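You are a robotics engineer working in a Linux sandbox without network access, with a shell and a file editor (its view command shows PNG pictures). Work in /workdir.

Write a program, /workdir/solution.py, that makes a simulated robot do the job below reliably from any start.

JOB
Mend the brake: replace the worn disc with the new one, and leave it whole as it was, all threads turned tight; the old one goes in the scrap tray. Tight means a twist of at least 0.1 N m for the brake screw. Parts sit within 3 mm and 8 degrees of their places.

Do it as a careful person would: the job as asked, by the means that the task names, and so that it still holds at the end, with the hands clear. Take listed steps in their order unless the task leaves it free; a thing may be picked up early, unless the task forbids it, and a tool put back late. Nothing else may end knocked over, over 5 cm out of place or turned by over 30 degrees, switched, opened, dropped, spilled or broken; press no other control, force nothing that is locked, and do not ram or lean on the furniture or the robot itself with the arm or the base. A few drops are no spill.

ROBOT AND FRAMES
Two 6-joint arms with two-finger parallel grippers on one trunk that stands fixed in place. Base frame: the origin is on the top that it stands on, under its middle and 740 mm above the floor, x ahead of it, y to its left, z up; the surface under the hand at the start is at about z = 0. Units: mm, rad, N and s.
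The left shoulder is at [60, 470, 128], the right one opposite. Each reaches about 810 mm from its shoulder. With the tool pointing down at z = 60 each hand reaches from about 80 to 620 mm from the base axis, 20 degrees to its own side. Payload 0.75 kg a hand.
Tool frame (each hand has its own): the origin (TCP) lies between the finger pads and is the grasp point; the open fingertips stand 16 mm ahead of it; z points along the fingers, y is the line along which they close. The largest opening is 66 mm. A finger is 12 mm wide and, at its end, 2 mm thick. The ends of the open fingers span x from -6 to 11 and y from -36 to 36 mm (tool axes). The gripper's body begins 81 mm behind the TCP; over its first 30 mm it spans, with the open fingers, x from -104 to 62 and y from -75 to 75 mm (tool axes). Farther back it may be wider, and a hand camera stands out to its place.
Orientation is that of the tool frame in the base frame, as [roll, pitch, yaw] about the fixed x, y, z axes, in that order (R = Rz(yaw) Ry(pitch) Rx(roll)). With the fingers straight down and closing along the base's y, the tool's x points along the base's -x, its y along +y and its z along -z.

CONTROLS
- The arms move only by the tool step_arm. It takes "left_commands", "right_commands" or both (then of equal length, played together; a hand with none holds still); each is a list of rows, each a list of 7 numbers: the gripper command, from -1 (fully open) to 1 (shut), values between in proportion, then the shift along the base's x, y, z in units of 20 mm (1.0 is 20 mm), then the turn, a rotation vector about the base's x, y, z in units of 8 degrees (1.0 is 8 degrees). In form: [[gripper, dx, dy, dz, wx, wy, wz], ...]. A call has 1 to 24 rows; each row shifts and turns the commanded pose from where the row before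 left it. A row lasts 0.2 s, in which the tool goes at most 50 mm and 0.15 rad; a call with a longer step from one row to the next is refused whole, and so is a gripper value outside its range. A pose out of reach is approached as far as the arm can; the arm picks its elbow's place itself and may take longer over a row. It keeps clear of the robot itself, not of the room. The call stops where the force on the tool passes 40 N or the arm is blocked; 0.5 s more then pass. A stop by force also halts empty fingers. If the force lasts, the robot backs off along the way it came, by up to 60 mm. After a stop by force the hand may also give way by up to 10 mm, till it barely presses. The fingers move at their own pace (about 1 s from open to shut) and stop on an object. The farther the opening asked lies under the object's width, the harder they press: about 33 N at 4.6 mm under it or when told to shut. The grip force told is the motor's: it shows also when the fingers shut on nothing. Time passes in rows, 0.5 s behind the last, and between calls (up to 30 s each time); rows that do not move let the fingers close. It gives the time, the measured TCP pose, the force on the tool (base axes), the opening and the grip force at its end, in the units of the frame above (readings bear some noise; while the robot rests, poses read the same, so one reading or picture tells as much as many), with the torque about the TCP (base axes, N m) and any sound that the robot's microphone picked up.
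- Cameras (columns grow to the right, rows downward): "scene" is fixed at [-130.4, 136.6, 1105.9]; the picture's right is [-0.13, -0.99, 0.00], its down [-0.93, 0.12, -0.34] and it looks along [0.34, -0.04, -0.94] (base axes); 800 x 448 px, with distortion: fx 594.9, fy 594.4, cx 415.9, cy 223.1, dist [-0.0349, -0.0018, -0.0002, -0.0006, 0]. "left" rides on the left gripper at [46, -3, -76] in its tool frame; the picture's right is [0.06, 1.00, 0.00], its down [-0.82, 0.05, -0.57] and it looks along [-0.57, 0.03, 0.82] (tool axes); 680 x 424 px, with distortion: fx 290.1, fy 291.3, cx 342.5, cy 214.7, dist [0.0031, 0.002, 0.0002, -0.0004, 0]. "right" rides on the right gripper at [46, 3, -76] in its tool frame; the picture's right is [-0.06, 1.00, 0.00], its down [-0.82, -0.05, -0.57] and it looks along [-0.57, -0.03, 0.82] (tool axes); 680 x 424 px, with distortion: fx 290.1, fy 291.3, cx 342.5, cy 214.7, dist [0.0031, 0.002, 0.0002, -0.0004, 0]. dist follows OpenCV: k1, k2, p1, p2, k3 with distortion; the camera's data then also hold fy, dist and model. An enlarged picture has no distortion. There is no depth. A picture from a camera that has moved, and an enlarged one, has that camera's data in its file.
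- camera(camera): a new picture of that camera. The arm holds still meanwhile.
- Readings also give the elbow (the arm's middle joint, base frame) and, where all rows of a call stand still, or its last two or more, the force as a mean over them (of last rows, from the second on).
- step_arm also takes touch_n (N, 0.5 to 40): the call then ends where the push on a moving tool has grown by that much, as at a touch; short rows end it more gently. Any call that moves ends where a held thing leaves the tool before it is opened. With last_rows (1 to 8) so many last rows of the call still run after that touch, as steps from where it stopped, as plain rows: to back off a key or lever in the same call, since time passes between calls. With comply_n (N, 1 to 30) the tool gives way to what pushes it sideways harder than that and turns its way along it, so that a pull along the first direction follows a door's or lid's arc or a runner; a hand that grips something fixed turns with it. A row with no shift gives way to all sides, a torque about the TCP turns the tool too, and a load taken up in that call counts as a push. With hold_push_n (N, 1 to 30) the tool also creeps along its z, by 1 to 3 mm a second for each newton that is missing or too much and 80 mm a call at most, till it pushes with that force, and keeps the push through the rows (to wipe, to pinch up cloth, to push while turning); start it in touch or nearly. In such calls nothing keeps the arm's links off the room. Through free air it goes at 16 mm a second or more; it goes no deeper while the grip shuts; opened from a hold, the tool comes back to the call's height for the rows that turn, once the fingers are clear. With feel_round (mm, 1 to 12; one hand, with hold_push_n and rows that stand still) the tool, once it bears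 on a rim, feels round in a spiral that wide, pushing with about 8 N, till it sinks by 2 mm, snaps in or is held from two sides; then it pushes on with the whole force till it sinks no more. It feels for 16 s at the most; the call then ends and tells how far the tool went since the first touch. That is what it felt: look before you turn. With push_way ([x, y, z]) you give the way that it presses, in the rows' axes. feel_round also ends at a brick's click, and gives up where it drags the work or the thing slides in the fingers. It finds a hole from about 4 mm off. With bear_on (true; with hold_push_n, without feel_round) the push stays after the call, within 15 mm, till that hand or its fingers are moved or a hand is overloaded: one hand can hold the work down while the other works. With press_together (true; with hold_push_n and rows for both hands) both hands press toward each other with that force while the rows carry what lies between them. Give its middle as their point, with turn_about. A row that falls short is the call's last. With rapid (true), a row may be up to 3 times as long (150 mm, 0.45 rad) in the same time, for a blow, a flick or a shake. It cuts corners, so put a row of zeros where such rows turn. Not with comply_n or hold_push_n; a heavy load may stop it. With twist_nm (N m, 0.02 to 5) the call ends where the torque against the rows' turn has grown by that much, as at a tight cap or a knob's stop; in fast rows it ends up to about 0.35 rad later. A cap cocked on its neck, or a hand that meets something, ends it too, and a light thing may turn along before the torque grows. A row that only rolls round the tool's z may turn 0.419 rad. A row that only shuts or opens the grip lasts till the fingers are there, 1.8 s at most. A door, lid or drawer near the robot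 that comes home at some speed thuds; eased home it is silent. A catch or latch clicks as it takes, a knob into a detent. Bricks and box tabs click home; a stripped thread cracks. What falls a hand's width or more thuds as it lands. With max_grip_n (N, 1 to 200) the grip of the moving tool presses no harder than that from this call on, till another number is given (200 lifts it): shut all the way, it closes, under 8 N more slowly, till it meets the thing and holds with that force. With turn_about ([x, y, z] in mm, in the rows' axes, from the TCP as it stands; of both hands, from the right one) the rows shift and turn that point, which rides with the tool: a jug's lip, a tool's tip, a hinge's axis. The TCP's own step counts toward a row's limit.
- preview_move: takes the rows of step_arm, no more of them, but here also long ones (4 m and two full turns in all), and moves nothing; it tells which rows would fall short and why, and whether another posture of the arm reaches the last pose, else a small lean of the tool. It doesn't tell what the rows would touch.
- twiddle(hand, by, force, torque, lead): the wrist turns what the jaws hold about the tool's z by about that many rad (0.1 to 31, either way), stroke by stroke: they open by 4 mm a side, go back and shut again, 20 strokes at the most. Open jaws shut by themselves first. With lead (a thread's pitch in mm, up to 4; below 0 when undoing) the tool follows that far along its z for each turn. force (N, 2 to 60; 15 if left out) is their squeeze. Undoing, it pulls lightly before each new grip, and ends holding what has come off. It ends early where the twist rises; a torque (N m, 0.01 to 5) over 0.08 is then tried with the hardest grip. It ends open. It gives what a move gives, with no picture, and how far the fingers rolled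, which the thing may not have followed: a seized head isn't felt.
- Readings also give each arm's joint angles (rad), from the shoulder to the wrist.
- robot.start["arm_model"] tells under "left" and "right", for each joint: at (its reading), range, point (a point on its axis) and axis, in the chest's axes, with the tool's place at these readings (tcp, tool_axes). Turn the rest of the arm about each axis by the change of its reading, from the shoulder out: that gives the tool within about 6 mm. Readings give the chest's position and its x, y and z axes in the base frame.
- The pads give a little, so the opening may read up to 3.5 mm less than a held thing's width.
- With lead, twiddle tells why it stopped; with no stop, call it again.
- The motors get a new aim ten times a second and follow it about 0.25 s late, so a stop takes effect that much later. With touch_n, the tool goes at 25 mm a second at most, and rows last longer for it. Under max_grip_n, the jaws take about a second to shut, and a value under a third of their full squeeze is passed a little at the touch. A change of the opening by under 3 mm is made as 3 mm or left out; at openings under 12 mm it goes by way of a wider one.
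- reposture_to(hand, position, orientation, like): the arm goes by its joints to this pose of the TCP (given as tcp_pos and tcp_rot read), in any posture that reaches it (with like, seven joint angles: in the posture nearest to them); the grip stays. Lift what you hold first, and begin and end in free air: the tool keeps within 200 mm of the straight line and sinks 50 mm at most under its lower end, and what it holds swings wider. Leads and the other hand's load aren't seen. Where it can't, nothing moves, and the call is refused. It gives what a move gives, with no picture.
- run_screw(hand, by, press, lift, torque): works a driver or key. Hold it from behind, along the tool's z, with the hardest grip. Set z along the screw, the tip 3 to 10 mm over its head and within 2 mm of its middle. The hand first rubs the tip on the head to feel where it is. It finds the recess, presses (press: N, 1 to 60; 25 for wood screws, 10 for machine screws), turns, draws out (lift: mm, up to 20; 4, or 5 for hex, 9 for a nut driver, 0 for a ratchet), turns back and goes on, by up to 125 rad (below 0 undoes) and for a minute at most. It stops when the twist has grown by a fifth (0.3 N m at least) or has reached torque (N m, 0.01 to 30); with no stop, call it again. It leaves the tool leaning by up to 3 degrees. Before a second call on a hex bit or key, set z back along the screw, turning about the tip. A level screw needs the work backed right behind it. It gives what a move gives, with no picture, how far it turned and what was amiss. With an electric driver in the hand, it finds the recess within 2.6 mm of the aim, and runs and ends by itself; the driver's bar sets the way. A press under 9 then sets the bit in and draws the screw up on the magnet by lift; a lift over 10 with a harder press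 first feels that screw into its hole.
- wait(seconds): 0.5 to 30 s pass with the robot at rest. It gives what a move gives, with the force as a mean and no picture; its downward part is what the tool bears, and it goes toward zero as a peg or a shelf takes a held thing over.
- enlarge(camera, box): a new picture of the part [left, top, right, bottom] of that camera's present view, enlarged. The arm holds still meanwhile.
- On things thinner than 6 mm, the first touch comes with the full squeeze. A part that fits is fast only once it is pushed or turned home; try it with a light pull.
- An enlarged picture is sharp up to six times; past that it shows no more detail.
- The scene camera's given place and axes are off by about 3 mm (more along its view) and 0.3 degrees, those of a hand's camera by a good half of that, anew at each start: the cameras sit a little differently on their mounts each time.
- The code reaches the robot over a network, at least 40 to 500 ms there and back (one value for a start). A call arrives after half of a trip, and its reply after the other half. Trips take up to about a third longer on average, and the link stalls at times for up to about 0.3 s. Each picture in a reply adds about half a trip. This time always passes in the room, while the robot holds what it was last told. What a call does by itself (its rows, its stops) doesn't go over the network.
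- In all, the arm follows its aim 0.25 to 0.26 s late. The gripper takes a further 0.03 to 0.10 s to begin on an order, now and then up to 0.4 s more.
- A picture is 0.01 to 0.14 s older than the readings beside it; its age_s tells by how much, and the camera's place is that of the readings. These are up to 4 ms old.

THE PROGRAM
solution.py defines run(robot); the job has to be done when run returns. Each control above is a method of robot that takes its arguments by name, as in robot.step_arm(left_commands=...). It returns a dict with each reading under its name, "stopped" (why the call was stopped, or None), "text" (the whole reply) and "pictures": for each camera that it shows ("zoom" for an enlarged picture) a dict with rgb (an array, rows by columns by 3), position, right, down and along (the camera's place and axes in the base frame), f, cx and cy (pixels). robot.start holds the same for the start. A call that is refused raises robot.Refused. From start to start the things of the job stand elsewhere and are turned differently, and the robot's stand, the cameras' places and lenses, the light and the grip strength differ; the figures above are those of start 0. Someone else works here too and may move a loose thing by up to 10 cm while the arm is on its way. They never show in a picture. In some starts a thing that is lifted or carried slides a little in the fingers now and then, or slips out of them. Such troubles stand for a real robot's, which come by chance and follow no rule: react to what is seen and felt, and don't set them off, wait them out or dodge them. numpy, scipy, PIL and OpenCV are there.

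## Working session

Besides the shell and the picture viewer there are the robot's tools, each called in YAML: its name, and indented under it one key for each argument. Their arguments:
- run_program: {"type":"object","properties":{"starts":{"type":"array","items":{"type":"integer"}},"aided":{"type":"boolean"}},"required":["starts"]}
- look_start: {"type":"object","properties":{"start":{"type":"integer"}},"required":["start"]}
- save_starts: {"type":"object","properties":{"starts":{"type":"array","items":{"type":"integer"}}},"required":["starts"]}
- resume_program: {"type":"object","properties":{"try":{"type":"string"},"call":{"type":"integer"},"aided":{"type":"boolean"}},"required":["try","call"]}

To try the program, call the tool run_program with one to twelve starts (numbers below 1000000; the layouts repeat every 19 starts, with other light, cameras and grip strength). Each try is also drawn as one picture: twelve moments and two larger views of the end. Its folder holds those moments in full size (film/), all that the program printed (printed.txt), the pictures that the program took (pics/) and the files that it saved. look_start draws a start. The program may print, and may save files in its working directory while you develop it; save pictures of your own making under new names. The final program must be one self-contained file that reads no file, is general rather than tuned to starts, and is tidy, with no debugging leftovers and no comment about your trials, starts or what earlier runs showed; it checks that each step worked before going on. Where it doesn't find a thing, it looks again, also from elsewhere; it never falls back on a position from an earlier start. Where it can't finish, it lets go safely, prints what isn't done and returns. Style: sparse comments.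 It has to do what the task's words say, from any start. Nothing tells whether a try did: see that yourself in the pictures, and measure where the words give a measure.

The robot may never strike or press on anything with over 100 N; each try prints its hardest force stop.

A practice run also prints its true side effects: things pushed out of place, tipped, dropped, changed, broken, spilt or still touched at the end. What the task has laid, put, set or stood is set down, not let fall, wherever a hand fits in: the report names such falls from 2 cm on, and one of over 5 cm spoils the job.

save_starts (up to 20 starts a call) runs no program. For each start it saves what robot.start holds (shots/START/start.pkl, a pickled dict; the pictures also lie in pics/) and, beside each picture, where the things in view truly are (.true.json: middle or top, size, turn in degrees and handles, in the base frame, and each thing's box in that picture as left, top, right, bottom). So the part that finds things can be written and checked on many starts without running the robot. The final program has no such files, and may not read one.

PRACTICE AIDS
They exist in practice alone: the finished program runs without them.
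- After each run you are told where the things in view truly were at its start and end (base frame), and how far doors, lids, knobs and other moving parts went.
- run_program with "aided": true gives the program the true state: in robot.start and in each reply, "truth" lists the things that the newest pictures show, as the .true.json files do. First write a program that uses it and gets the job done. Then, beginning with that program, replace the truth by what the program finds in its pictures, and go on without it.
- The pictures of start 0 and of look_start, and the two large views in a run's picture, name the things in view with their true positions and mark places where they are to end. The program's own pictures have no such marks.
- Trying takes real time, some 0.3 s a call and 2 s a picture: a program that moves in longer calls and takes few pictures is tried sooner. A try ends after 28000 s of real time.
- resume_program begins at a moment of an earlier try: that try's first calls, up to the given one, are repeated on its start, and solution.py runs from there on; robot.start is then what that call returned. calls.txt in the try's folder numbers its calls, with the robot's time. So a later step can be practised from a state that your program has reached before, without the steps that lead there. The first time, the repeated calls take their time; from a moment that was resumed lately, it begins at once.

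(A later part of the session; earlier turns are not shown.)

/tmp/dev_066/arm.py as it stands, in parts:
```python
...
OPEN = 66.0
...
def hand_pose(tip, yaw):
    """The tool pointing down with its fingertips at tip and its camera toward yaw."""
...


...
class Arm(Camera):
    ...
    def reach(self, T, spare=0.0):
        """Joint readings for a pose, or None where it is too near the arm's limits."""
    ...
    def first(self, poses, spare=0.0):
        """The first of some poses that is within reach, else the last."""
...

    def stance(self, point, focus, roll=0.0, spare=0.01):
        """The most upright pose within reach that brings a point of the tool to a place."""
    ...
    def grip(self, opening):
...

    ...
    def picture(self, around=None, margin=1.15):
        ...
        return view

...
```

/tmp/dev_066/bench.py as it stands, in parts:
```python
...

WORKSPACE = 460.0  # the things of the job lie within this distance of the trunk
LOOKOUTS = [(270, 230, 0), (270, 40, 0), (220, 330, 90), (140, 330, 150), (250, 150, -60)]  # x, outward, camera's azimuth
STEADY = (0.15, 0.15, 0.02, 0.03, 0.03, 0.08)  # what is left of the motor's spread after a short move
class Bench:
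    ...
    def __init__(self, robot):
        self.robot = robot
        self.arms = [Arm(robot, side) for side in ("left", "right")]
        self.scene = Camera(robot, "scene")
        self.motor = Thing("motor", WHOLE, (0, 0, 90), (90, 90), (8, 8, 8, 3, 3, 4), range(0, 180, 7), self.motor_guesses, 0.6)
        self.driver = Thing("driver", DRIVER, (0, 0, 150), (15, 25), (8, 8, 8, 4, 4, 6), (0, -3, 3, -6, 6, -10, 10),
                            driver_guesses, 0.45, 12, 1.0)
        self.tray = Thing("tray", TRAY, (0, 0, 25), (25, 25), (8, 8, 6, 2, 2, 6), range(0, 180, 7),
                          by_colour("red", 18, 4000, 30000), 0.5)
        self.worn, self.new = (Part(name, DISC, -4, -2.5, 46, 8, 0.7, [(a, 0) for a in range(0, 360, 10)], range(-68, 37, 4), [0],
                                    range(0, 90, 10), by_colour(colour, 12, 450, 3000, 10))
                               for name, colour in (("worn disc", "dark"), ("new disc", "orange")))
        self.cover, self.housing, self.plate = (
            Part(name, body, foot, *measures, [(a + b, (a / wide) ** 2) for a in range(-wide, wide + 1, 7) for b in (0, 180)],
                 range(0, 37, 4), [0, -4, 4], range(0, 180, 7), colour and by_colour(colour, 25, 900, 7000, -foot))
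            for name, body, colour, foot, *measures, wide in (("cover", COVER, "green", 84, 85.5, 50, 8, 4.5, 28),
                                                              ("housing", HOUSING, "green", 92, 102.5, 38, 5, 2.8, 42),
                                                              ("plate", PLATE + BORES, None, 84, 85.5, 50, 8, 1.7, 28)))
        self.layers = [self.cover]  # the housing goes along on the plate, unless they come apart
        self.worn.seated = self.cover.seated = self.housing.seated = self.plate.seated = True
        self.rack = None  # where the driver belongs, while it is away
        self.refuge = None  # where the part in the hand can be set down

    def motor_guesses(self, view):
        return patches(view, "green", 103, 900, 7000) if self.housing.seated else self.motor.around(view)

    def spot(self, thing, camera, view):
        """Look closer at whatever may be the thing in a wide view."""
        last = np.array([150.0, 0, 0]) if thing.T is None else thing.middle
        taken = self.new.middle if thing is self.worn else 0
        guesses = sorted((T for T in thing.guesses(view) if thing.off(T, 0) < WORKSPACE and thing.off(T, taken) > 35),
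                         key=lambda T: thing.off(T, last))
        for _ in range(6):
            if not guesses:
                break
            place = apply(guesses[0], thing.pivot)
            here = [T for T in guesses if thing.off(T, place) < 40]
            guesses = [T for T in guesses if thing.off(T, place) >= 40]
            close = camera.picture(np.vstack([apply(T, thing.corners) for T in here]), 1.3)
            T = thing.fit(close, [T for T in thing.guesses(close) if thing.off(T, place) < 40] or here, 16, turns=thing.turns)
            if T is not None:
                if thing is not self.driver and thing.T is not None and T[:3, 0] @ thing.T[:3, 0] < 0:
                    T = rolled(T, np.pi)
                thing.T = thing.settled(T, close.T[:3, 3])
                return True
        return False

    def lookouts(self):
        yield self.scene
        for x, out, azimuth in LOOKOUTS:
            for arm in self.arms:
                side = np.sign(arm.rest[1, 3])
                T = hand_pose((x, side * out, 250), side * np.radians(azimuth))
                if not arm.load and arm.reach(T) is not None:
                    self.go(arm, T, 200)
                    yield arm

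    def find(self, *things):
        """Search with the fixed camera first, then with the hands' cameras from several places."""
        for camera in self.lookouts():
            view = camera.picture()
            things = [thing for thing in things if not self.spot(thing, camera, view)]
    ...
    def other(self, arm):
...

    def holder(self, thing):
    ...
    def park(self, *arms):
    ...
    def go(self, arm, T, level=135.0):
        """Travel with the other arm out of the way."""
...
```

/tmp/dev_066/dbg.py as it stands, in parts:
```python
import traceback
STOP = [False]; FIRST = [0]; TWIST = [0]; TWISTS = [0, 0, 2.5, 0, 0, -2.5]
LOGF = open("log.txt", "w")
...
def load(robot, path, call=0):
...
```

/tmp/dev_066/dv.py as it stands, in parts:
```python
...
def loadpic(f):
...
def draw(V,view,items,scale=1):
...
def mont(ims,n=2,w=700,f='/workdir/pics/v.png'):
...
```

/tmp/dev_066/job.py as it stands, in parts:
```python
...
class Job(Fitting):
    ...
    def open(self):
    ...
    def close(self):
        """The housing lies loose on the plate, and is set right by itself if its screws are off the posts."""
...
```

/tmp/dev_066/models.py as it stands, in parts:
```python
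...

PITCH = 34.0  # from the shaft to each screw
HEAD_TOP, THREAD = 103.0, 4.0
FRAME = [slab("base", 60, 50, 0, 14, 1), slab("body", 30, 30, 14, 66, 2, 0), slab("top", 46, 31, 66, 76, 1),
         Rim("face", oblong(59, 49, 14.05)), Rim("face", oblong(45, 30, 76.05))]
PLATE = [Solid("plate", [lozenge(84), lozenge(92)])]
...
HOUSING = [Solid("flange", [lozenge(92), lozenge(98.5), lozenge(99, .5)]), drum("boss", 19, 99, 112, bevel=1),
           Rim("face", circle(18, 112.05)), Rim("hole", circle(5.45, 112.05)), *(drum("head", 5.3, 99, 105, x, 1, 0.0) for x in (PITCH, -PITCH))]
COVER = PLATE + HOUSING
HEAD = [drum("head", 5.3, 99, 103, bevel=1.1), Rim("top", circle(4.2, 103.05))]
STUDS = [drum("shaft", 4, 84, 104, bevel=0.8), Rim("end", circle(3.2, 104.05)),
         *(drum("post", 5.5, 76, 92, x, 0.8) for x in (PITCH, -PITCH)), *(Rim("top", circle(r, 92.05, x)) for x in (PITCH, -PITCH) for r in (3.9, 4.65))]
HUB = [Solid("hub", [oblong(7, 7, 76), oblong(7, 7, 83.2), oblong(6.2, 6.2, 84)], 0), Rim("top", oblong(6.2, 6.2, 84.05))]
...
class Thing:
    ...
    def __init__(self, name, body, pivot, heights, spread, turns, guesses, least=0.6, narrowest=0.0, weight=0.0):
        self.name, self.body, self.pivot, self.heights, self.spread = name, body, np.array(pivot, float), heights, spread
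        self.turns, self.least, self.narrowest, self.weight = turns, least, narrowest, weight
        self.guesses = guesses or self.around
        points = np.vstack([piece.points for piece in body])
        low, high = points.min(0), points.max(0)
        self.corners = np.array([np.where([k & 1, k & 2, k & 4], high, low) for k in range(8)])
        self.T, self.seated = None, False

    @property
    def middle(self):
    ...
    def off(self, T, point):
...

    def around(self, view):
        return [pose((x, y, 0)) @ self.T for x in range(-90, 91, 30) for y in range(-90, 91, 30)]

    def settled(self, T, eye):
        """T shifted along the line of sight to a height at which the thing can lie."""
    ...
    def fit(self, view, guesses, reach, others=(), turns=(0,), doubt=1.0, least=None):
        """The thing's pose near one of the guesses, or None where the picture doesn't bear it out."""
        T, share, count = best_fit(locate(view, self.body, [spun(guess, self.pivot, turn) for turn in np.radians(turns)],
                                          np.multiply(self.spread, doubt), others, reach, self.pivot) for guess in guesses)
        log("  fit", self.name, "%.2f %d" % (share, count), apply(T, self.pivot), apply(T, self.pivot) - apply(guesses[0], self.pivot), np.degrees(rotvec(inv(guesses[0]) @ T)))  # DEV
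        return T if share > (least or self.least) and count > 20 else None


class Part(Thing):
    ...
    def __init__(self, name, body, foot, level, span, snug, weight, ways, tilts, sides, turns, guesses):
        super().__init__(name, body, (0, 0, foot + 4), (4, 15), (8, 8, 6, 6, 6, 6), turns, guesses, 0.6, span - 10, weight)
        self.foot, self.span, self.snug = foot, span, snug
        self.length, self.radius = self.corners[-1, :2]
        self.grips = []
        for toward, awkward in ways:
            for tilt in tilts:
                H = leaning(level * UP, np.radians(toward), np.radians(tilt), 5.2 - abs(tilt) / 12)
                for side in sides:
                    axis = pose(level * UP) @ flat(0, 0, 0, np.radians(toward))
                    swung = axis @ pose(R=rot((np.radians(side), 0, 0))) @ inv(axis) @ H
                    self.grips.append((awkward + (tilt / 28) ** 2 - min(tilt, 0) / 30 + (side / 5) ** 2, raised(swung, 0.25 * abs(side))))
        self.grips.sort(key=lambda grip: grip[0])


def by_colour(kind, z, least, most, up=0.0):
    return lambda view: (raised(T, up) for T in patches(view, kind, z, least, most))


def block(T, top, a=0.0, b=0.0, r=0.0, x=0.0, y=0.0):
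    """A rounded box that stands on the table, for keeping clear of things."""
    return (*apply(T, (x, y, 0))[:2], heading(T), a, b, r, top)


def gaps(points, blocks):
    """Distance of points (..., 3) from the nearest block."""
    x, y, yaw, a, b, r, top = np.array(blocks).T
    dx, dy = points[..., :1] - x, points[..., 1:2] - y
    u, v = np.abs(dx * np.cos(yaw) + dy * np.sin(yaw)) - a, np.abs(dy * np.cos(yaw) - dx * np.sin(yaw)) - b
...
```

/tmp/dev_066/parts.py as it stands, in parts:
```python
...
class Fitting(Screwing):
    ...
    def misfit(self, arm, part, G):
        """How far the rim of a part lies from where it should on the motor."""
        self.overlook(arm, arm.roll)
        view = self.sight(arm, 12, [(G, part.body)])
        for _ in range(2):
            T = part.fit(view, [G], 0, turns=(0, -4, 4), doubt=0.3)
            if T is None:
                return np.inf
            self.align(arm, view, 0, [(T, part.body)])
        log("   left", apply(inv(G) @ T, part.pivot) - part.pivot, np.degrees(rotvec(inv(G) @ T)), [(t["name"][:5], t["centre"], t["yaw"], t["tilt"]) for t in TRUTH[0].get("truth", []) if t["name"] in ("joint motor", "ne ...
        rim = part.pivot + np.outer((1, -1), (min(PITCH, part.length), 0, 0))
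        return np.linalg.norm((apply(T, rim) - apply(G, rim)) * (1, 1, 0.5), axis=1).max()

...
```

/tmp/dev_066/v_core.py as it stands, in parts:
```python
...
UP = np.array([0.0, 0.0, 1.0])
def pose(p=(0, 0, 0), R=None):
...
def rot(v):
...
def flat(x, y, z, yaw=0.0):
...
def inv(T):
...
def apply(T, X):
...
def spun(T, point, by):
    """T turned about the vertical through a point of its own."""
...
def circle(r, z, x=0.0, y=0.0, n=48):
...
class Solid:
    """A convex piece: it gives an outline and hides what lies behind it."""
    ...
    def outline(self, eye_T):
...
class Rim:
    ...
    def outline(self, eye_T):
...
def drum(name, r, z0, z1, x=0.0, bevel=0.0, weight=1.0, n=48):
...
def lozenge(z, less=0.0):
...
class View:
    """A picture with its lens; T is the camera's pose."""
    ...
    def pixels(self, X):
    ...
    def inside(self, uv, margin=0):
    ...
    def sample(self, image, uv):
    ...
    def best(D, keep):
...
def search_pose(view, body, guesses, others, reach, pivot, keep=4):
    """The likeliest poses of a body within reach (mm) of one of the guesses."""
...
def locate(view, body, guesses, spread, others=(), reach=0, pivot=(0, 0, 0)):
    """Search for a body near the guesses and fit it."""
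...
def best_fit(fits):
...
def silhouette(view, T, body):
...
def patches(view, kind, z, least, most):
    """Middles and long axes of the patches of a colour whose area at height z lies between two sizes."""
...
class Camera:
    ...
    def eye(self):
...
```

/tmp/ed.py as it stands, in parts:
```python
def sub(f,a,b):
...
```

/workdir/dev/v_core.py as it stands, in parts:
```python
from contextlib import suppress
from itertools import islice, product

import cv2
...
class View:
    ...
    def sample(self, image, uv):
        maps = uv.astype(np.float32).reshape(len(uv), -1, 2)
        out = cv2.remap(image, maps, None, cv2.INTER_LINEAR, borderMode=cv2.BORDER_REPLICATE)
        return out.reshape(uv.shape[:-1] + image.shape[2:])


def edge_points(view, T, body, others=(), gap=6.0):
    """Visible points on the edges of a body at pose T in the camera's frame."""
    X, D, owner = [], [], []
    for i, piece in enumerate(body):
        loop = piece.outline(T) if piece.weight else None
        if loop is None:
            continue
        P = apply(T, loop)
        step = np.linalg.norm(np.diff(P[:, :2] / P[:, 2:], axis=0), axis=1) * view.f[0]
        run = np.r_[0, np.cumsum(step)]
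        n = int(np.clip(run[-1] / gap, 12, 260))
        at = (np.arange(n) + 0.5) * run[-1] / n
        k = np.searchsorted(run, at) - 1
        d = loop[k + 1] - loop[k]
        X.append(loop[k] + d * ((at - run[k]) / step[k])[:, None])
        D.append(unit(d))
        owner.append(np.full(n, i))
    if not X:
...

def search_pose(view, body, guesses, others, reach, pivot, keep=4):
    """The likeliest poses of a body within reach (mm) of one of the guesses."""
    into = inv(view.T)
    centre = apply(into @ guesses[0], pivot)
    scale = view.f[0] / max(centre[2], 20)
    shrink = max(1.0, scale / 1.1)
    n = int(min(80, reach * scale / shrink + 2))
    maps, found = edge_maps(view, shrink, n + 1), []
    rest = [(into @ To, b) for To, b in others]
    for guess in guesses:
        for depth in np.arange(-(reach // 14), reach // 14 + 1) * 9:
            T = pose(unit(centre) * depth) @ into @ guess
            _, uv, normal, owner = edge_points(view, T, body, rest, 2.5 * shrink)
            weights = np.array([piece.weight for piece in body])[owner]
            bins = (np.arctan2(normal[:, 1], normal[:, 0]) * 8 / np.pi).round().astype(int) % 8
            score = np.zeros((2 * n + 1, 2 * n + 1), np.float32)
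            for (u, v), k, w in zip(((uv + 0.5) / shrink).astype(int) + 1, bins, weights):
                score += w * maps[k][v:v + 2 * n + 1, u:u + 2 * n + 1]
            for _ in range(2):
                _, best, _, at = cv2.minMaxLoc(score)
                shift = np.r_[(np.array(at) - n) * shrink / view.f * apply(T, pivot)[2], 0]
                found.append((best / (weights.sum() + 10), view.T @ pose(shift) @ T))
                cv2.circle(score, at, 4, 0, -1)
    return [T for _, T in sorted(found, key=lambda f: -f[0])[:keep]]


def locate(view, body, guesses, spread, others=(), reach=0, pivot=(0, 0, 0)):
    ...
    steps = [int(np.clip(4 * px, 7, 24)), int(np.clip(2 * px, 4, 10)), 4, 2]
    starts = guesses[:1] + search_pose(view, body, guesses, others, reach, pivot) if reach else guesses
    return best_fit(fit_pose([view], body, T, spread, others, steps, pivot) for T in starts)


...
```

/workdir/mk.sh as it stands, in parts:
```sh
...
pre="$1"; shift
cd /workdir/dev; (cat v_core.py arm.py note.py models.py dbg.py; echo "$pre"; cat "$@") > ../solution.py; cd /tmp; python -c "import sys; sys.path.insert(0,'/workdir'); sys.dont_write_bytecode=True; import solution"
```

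View /workdir/pics/v.png

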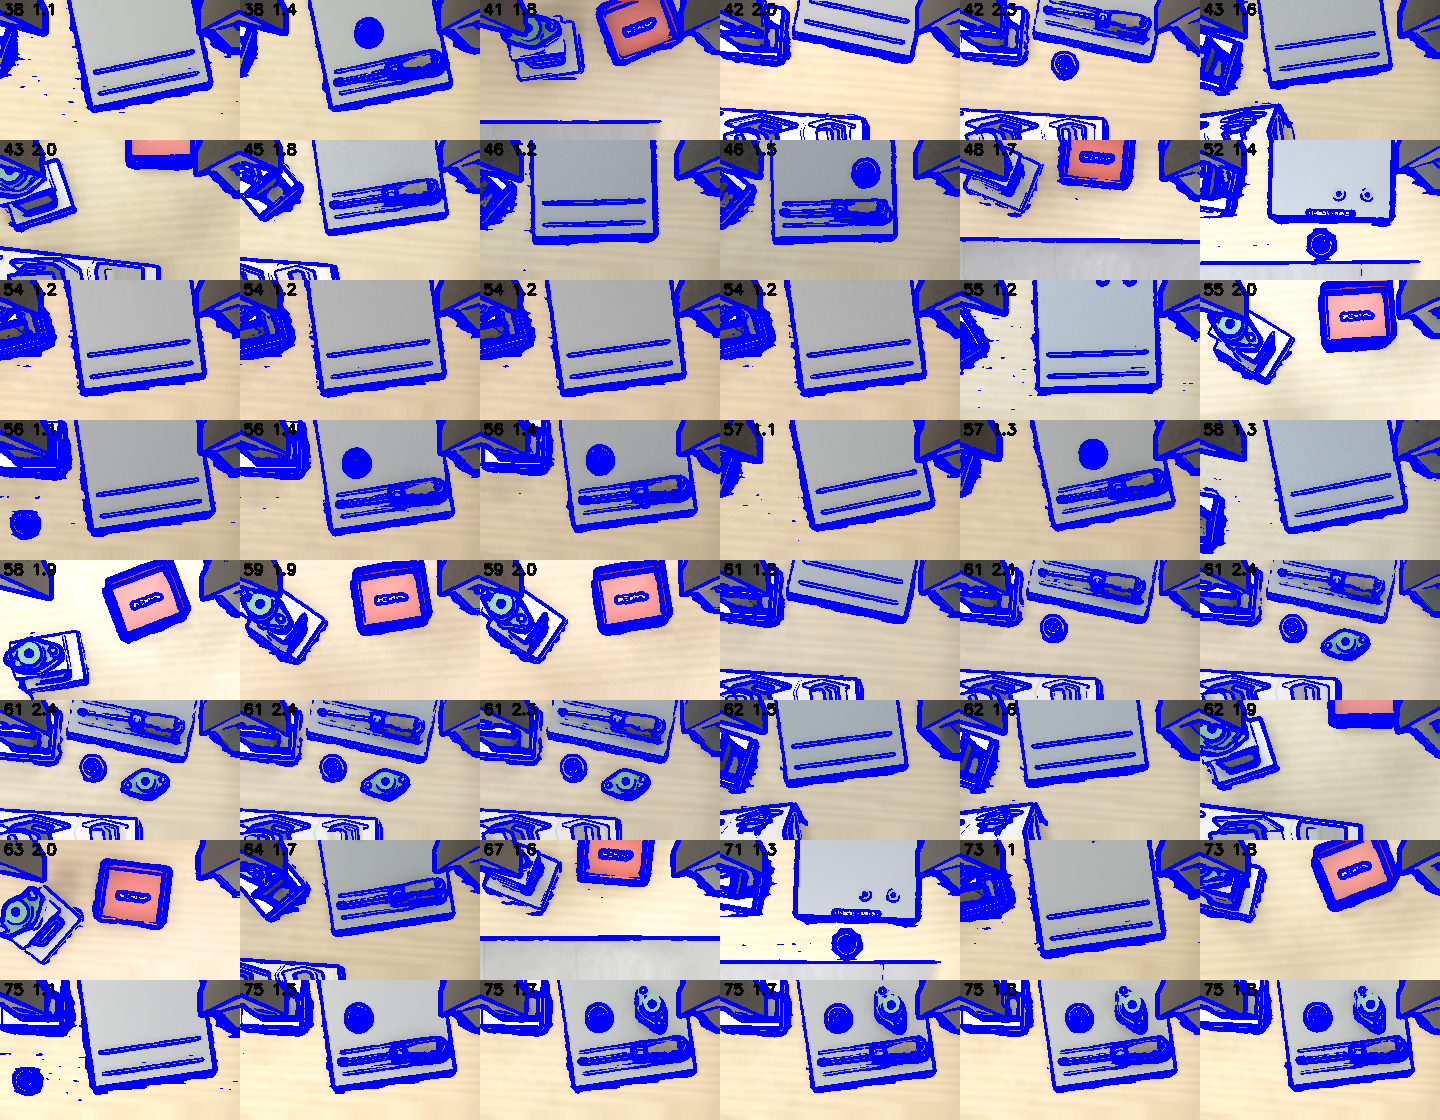

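```bash
cd /workdir; cat > /tmp/e1.py <<'E'
import sys; sys.path.insert(0,'/tmp')
from ed import sub
sub('dbg.py','TWISTS = [0, 0, 2.5, 0, 0, -2.5]','TWISTS = [0]')
# vision
sub('v_core.py','from contextlib import suppress\n','from contextlib import suppress\nfrom copy import copy\n')
sub('v_core.py','''        return out.reshape(uv.shape[:-1] + image.shape[2:])
''','''        return out.reshape(uv.shape[:-1] + image.shape[2:])

    def from_above(self, point, half):
        """The level of a point as if seen from far above it, a pixel to the millimetre."""
        lens = dict(rgb=np.zeros((2 * half, 2 * half, 3)), f=5000, cx=half, cy=half,
                    position=point + 5000 * UP, right=(1, 0, 0), down=(0, -1, 0), along=-UP)
        top, (v, u) = View(lens), np.mgrid[-half:half, -half:half]
        uv = self.pixels(np.c_[u.ravel(), -v.ravel(), 0 * u.ravel()] + point)
        top.tone = self.sample(self.tone, uv.reshape(*u.shape, 2))
        top.blind = cv2.dilate((~self.inside(uv)).reshape(u.shape).astype(np.uint8), np.ones((5, 5)))
        return top

    def without(self, things):
        """The same picture, blind where some bodies are."""
        view = copy(self)
        for T, body in things:
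            px = self.f[0] / np.linalg.norm(apply(T, body[0].points.mean(0)) - self.T[:3, 3])
            view.blind = view.blind | cv2.dilate(silhouette(self, T, body), np.ones((int(6 * px) + 1,) * 2))
        return view
''')
sub('v_core.py','''def search_pose(view, body, guesses, others, reach, pivot, keep=4):
    """The likeliest poses of a body within reach (mm) of one of the guesses."""''','''def search_pose(view, body, guesses, others, reach, pivot, depths, peaks=2):
    """Poses of a body within reach (mm) of one of the guesses, the likeliest first."""''')
sub('v_core.py','n = int(min(80, reach * scale / shrink + 2))','n = int(reach * scale / shrink + 2)')
sub('v_core.py','for depth in np.arange(-(reach // 14), reach // 14 + 1) * 9:','for depth in np.arange(-depths, depths + 1) * 9:')
sub('v_core.py','''            for _ in range(2):
                _, best, _, at''','''            for _ in range(peaks):
                _, best, _, at''')
sub('v_core.py','cv2.circle(score, at, 4, 0, -1)','cv2.circle(score, at, max(4, n // 12), 0, -1)')
sub('v_core.py','key=lambda f: -f[0])[:keep]]','key=lambda f: -f[0])]')
sub('v_core.py','search_pose(view, body, guesses, others, reach, pivot) if reach','search_pose(view, body, guesses, others, reach, pivot, reach // 14)[:4] if reach')
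# models
sub('models.py','''COVER = PLATE + HOUSING
''','''COVER = PLATE + HOUSING
BARE = FRAME + [Solid("cover", [lozenge(76), lozenge(99), circle(19, 112)], 0)]
TRUNK = [drum("foot", 52, 0, 75), drum("pole", 32, 75, 180)]
''')
sub('models.py','''        self.T, self.seated = None, False
''','''        self.T, self.seated, self.lost = None, False, False
''')
sub('models.py','''        self.guesses = guesses or self.around
''','''        self.guesses = guesses or self.outlines
''')
sub('models.py','''        self.grips.sort(key=lambda grip: grip[0])
''','''        self.grips.sort(key=lambda grip: grip[0])

    def outlines(self, view):
        """The few places on the table, around where the part was last, at which its edges show best."""
        x, y, found = *self.middle[:2], []
        guesses = [flat(x, y, 2 - self.foot, turn) for turn in np.radians(self.turns)]
        for T in search_pose(view.from_above(np.array([x, y, 10]), 300), self.body, guesses, (), 260, self.pivot, 0, 3):
            if all(self.off(T, apply(other, self.pivot)) > 40 for other in found):
                found.append(T)
        return found[:3]

    def cocked(self, T):
        """T, and T tilted every way."""
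        at = pose(self.pivot)
        return [T] + [T @ at @ pose(R=rot(0.35 * axis)) @ inv(at) for axis in circle(1, 0, n=6)]
''')
E
python /tmp/e1.py; ./mk.sh "" bench.py screws.py parts.py job.py
cat > /tmp/srch.py <<'E'
import sys,os,re,glob,pickle,time; os.chdir('/tmp'); sys.path[:0]=['/tmp','/workdir','/workdir/dev']; sys.dont_write_bytecode=True
from pick import *; from dv import *; import solution as S; from solution import *
class R: Refused=Exception
def job_of(run,step):
    r=R(); r.start=pickle.load(open('/workdir/runs/%s/%s.pkl'%(run,step),'rb'))[3]; return load(r,run+'/'+step)
if __name__=='__main__':
  ims=[]
  for run,step,name,last,fs in (('066_start67','step6','plate',(170,350),'433_scene 361_left'),('066_start62','step7','plate',(200,-100),'719_scene 568_zoom'),('066_start64','step4','worn',(136,-91),'442_scene 452_left 464_right'),('065_start45','step4','worn',(192,-314),'484_scene 488_right')):
    job=job_of(run,step); part=getattr(job,name); part.T=flat(*last,0)
    for f in fs.split():
        v=View(loadpic(f'/workdir/runs/{run}/pics/{f}'))
        if f.split('_')[1]!='scene':
            a=job.arms['right' in f or 'zoom' in f]; 
        loose=[t for t in (job.driver,job.new,job.worn,job.cover) if t is not part and not t.seated]
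        v2=v.without([(np.eye(4),TRUNK),(job.motor.T,BARE[1:])]+[(t.T,t.body) for t in loose])
        t=time.time(); g=part.outlines(v2); print(run,f,[apply(T,part.pivot)[:2].round() for T in g],'%.1f s'%(time.time()-t))
        v.rgb=(v.rgb*(1-.4*v2.blind[...,None])).astype(np.uint8); im=v.rgb.copy()
        for k,T in enumerate(g): cv2.circle(im,tuple(v.pixels(apply(T,part.pivot))[0].astype(int).tolist()),25,[(255,0,0),(255,255,0),(0,255,255)][k],2)
        ims.append(im)
  mont(ims,3,500)
E
python /tmp/srch.py
```

```text
066_start67 433_scene [array([-17., 557.]), array([-54., 499.]), array([181., 205.])] 0.5 s
066_start67 361_left [array([126., 477.]), array([131., 262.]), array([ 67., 142.])] 0.6 s
066_start62 719_scene [array([-61., 161.])] 0.2 s
066_start62 568_zoom [array([ 202., -113.]), array([  48., -152.]), array([244., -63.])] 0.9 s
066_start64 442_scene [array([138.,  87.]), array([  53., -279.]), array([397., -80.])] 0.3 s
066_start64 452_left [array([149., -90.]), array([188.,   6.]), array([311., -65.])] 0.5 s
066_start64 464_right [array([198., -91.]), array([153., 160.]), array([ 110., -275.])] 0.7 sTraceback (most recent call last):
  File "/tmp/srch.py", line 11, in <module>
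    v=View(loadpic(f'/workdir/runs/{run}/pics/{f}'))
           ~~~~~~~^^^^^^^^^^^^^^^^^^^^^^^^^^^^^^^^^
  File "/workdir/dev/dv.py", line 8, in loadpic
    d=json.load(open(f+'.json')); d['rgb']=np.array(Image.open(f+'.png').convert('RGB')); return d
                ~~~~^^^^^^^^^^^
FileNotFoundError: [Errno 2] No such file or directory: '/workdir/runs/065_start45/pics/484_scene.json'
```

View /workdir/pics/v.png

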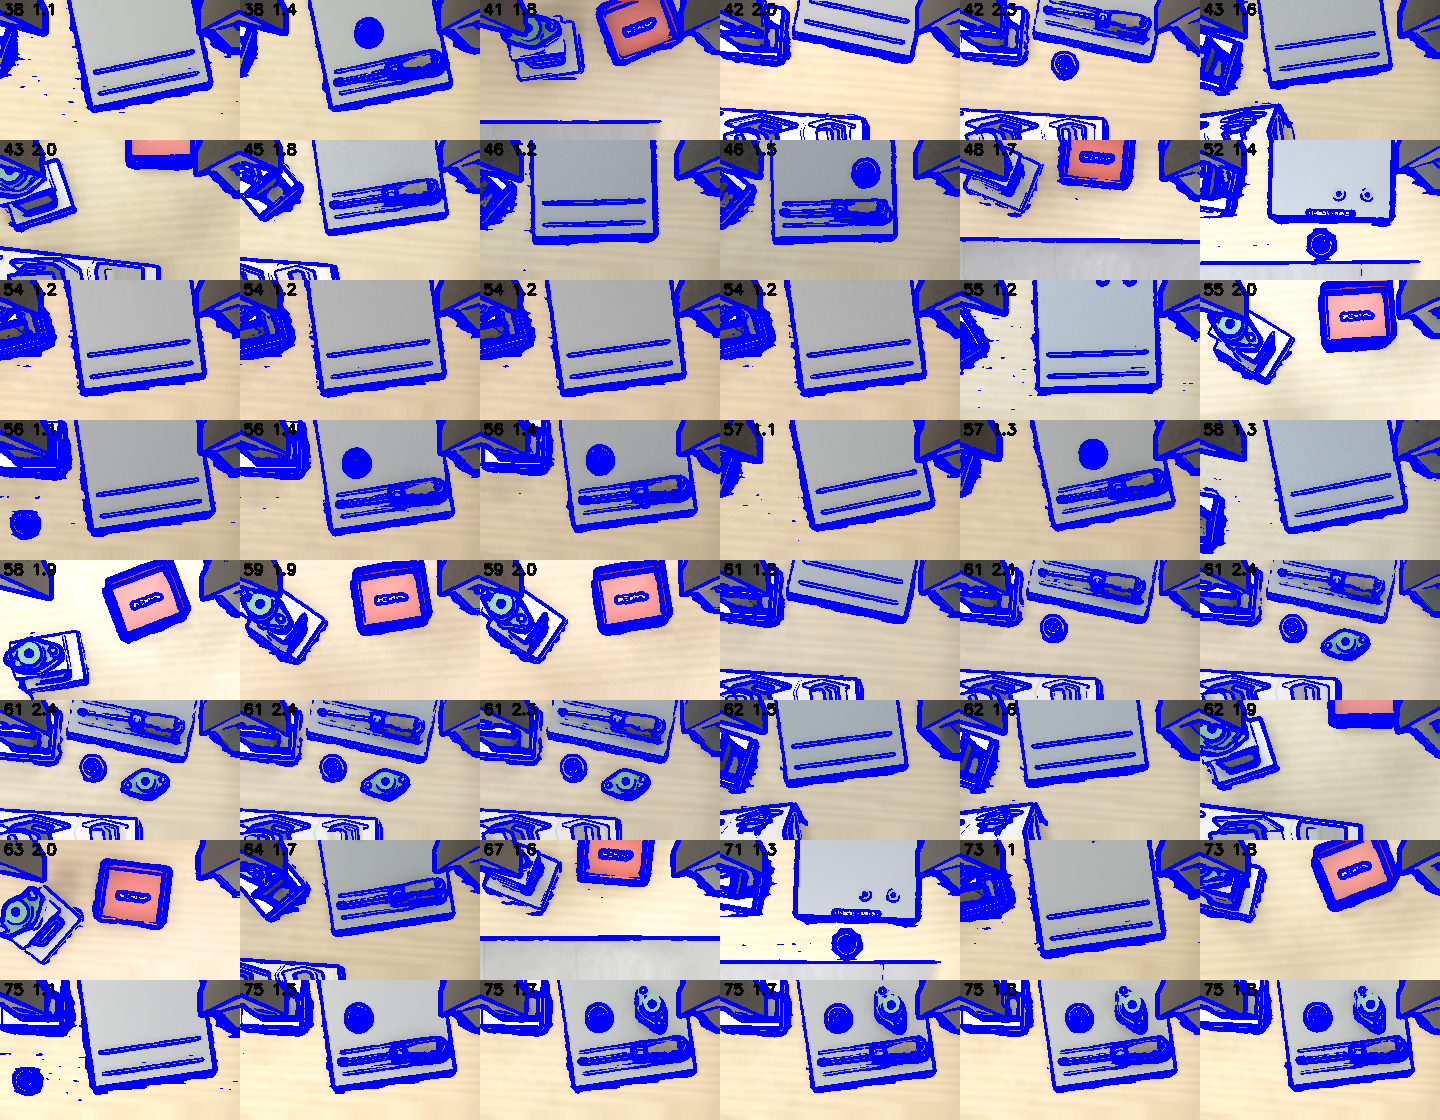

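```bash
cd /workdir; sed -i "s/'484_scene 488_right'/'457_scene 430_right'/" /tmp/srch.py; python /tmp/srch.py | tail -2
```

```text
065_start45 457_scene [array([397., -59.]), array([ 449., -278.]), array([ 416., -211.])] 0.5 s
065_start45 430_right [array([  77., -277.]), array([  29., -254.]), array([ 115., -330.])] 0.6 s
```

View /workdir/pics/v.png

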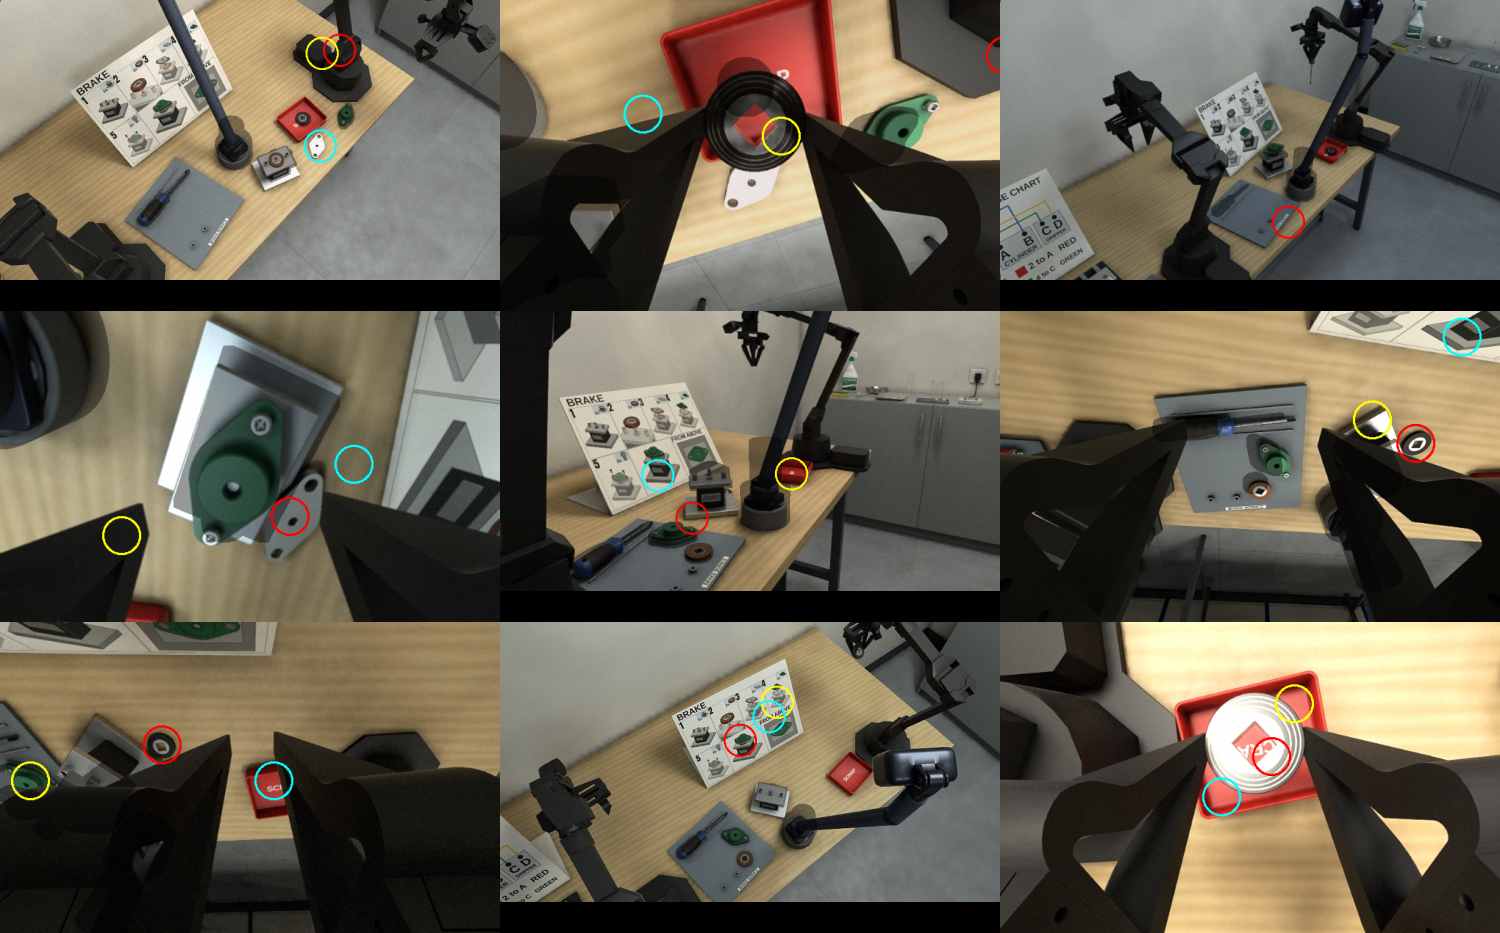

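```bash
cd /workdir; cat > /tmp/e2.py <<'E'
import sys; sys.path.insert(0,'/tmp')
from ed import sub
sub('models.py','''        T, share, count = best_fit(locate(view, self.body, [spun(guess, self.pivot, turn) for turn in np.radians(turns)],
                                          np.multiply(self.spread, doubt), others, reach, self.pivot) for guess in guesses)
''','''        spread = np.multiply(self.spread, doubt)
        T, share, count = best_fit(locate(view, self.body, [spun(guess, self.pivot, turn) for turn in np.radians(turns)],
                                          spread, others, reach, self.pivot) for guess in guesses)
        if reach > 15 and share < 0.88 and isinstance(self, Part):
            tilted = locate(view, self.body, self.cocked(T), spread, others, 0, self.pivot)
            T, share, count = tilted if tilted[1] > max(share + 0.08, 0.7) else (T, share, count)
''')
sub('models.py','''        """T, and T tilted every way."""
        at = pose(self.pivot)
        return [T] + [T @ at''','''        """T tilted every way."""
        at = pose(self.pivot)
        return [T @ at''')
sub('models.py','''        self.foot, self.span, self.snug = foot, span, snug
''','''        self.foot, self.span, self.snug = foot, span, snug
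''')
sub('models.py','''            if all(self.off(T, apply(other, self.pivot)) > 40 for other in found):
                found.append(T)
        return found[:3]
''','''            if self.off(T, 0) < WORKSPACE and all(self.off(T, apply(other, self.pivot)) > 40 for other in found):
                found.append(T)
        return found[:3]
''')
sub('bench.py','''WORKSPACE = 460.0  # the things of the job lie within this distance of the trunk
''','')
sub('models.py','''PITCH = 34.0''','''WORKSPACE = 460.0  # the things of the job lie within this distance of the trunk
PITCH = 34.0''')
sub('bench.py','''range(0, 90, 10), by_colour(colour, 12, 450, 3000, 10))
                               for name, colour in (("worn disc", "dark"), ("new disc", "orange")))''','''range(0, 90, 10), colour and by_colour(colour, 12, 450, 3000, 10))
                               for name, colour in (("worn disc", None), ("new disc", "orange")))''')
sub('bench.py','''        self.refuge = None  # where the part in the hand can be set down
''','''        self.refuge = None  # where the part in the hand can be set down
        self.busy = self.motor  # the thing that is being handled
''')
sub('bench.py','''        return patches(view, "green", 103, 900, 7000) if self.housing.seated else self.motor.around(view)

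    def spot(self, thing, camera, view):
        """Look closer at whatever may be the thing in a wide view."""
        last = np.array([150.0, 0, 0]) if thing.T is None else thing.middle
        taken = self.new.middle if thing is self.worn else 0
        guesses = sorted((T for T in thing.guesses(view) if thing.off(T, 0) < WORKSPACE and thing.off(T, taken) > 35),
                         key=lambda T: thing.off(T, last))
        for _ in range(6):''','''        if self.motor.body is BARE:
            return [pose((x, y, 0)) @ self.motor.T for x in range(-90, 91, 30) for y in range(-90, 91, 30)]
        return patches(view, "green", 103, 900, 7000)

    def clutter(self, thing):
        """Known things that may be taken for a part that is sought by its outline."""
        loose = [other for other in (self.driver, self.new, self.worn, self.layers[0]) if not (other.lost or other.seated or self.holder(other))]
        known = thing in (self.worn, self.plate)
        return [(np.eye(4), TRUNK), (self.motor.T, BARE[1:]), *((other.T, other.body) for other in loose)] if known else []

    def spot(self, thing, camera, view):
        """Look closer at whatever may be the thing in a wide view."""
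        last, clutter = np.array([150.0, 0, 0]) if thing.T is None else thing.middle, self.clutter(thing)
        guesses = [T for T in thing.guesses(view.without(clutter)) if thing.off(T, 0) < WORKSPACE]
        guesses.sort(key=lambda T: 0 if clutter else thing.off(T, last))
        for _ in range(6):''')
sub('bench.py','''            close = camera.picture(np.vstack([apply(T, thing.corners) for T in here]), 1.3)
            T = thing.fit(close, [T for T in thing.guesses(close) if thing.off(T, place) < 40] or here, 16, turns=thing.turns)
''','''            close = camera.picture(np.vstack([apply(T, thing.corners) for T in here]), 1.3).without(clutter)
            here = [T for T in thing.guesses(close) if thing.off(T, place) < 40] or here
            T = thing.fit(close, here, 16, turns=thing.turns, least=0.75 if clutter else None)
''')
sub('bench.py','''                thing.T = thing.settled(T, close.T[:3, 3])
''','''                thing.T, thing.lost = thing.settled(T, close.T[:3, 3]), False
''')
sub('bench.py','''    def lookouts(self):
        yield self.scene
        for x, out, azimuth in LOOKOUTS:
            for arm in self.arms:
                side = np.sign(arm.rest[1, 3])
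                T = hand_pose((x, side * out, 250), side * np.radians(azimuth))
                if not arm.load and arm.reach(T) is not None:
                    self.go(arm, T, 200)
                    yield arm

    def find(self, *things):
        """Search with the fixed camera first, then with the hands' cameras from several places."""
        for camera in self.lookouts():
''','''    def lookouts(self, near):
        """Cameras to search with: a hand's over a likely place, the fixed one, and the hands' from several sides."""
        free = [arm for arm in self.arms if not arm.load]
        for arm in free:
            arm.opening = OPEN
        for roll in () if near is None else (1.6, -1.6):
            arm = min(free, key=lambda arm: np.linalg.norm(arm.points[0] - near))
            with suppress(Failed):
                self.go(arm, arm.stance(near * (1, 1, 0), np.array([-25, 0, 230]), roll, 0.05))
                yield arm
        self.park(*free)
        yield self.scene
        for (x, out, azimuth), arm in product(LOOKOUTS, free):
            side = np.sign(arm.rest[1, 3])
            T = hand_pose((x, side * out, 250), side * np.radians(azimuth))
            if arm.reach(T) is not None:
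                self.go(arm, T, 200)
                yield arm

    def find(self, *things, near=None):
        for thing in things:
            thing.lost = True
        for camera in self.lookouts(near):
''')
sub('models.py','''    def around(self, view):
        return [pose((x, y, 0)) @ self.T for x in range(-90, 91, 30) for y in range(-90, 91, 30)]

''','')
E
python /tmp/e2.py; ./mk.sh "" bench.py screws.py parts.py job.py; grep -h "^   left" runs/066_start62/log.txt | tail -1 | cut -c1-600
cat > /tmp/srch2.py <<'E'
import sys; sys.path.insert(0,'/tmp')
from srch import *
S.log=print; ims=[]
for run,step,name,last,fs in (('066_start62','step7','plate',(200,-100),'568_zoom 553_zoom'),('066_start67','step6','plate',(170,350),'361_left'),('066_start64','step4','worn',(136,-91),'452_left 464_right')):
    job=job_of(run,step); part=getattr(job,name); part.T=flat(*last,0); part.lost=True; part.seated=False
    for f in fs.split():
        v=View(loadpic(f'/workdir/runs/{run}/pics/{f}')); it=[]
        for g in part.outlines(v):
            t=time.time(); T=part.fit(v,[g],16,turns=part.turns,least=0.1); print('   %.1f s'%(time.time()-t))
            if T is not None: it.append((inv(v.T)@T,part.body))
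        ims.append(draw(S,v,it))
mont(ims,3,500)
E
python /tmp/srch2.py
```

```text
   left [ 0.22  0.17 -0.16] [ 0.11 -0.28 -1.91] [('joint', [165.0, -39.0, 52.0], -108.0, 0), ('new d', [165.0, -39.0, 80.0], -18.0, 0), ('press', [212.0, -99.0, 13.0], -104.0, 22), ('green', [165.0, -39.0, 102.0], -110.0, 0), ('brake', [176.0, -7.0, 100.0], 55.0, 0), ('brake', [154.0, -71.0, 100.0], -40.0, 0)]
  fit plate 0.52 47 [ 203.66 -116.13    1.15] [-0.34 -1.12 -4.85] [  8.54  -2.65 175.59]
   0.3 s
  fit plate 0.54 53 [161.71 -59.3    5.47] [ -9.27 -16.34  -0.53] [ 5.26 -2.37 55.28]
   0.3 s
  fit plate 0.57 60 [ 17.12 -20.83  10.81] [3.27 4.11 4.81] [3.13 2.5  5.73]
   0.3 s
  fit plate 0.54 58 [ 208.77 -113.92    7.37] [ 1.76 -0.91  1.37] [  4.37  -0.07 176.13]
   0.3 s
  fit plate 0.42 42 [ 157.92 -113.17   -3.84] [-3.04 -9.17 -9.84] [-13.06  -2.14 176.53]
   0.3 s
  fit plate 0.62 65 [  71.47 -102.89   12.9 ] [-0.43 -0.89  6.9 ] [-4.44  2.26  0.92]
   0.3 s
  fit plate 0.84 65 [171.89 216.23  -0.47] [ 3.89 -1.66 -6.47] [ 0.4  -2.28  2.95]
   0.3 s
  fit plate 0.63 53 [125.65 235.19   7.26] [ 0.68 -0.72  1.26] [2.6  0.64 3.18]
   0.3 s
  fit plate 0.55 48 [160.5  371.18   6.35] [4.51 1.17 0.35] [ 2.96 -1.56 10.1 ]
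   0.3 s
  fit worn disc 1.00 43 [149.11 -89.81   6.05] [0.1  0.19 0.05] [-0.32  1.07 -2.23]
   0.1 s
  fit worn disc 0.57 23 [ 94.87 154.46  -4.88] [  2.91  -5.74 -10.88] [-4.63  1.21 70.09]
   0.2 s
  fit worn disc 0.43 19 [181.24  -0.08   0.86] [-6.8  -5.15 -5.14] [-1.34 -1.19 19.38]
   0.2 s
  fit worn disc 0.98 42 [195.06 -87.11  -1.15] [-2.99  3.89 -7.15] [-3.78 -5.34  1.05]
   0.1 s
  fit worn disc 0.67 29 [149.39 167.7   -0.92] [-2.63  6.5  -6.92] [-1.48  2.18 79.56]
   0.2 s
  fit worn disc 0.41 17 [ 116.42 -272.86   13.52] [6.44 2.28 7.52] [-1.   -2.04 29.71]
   0.2 s
```

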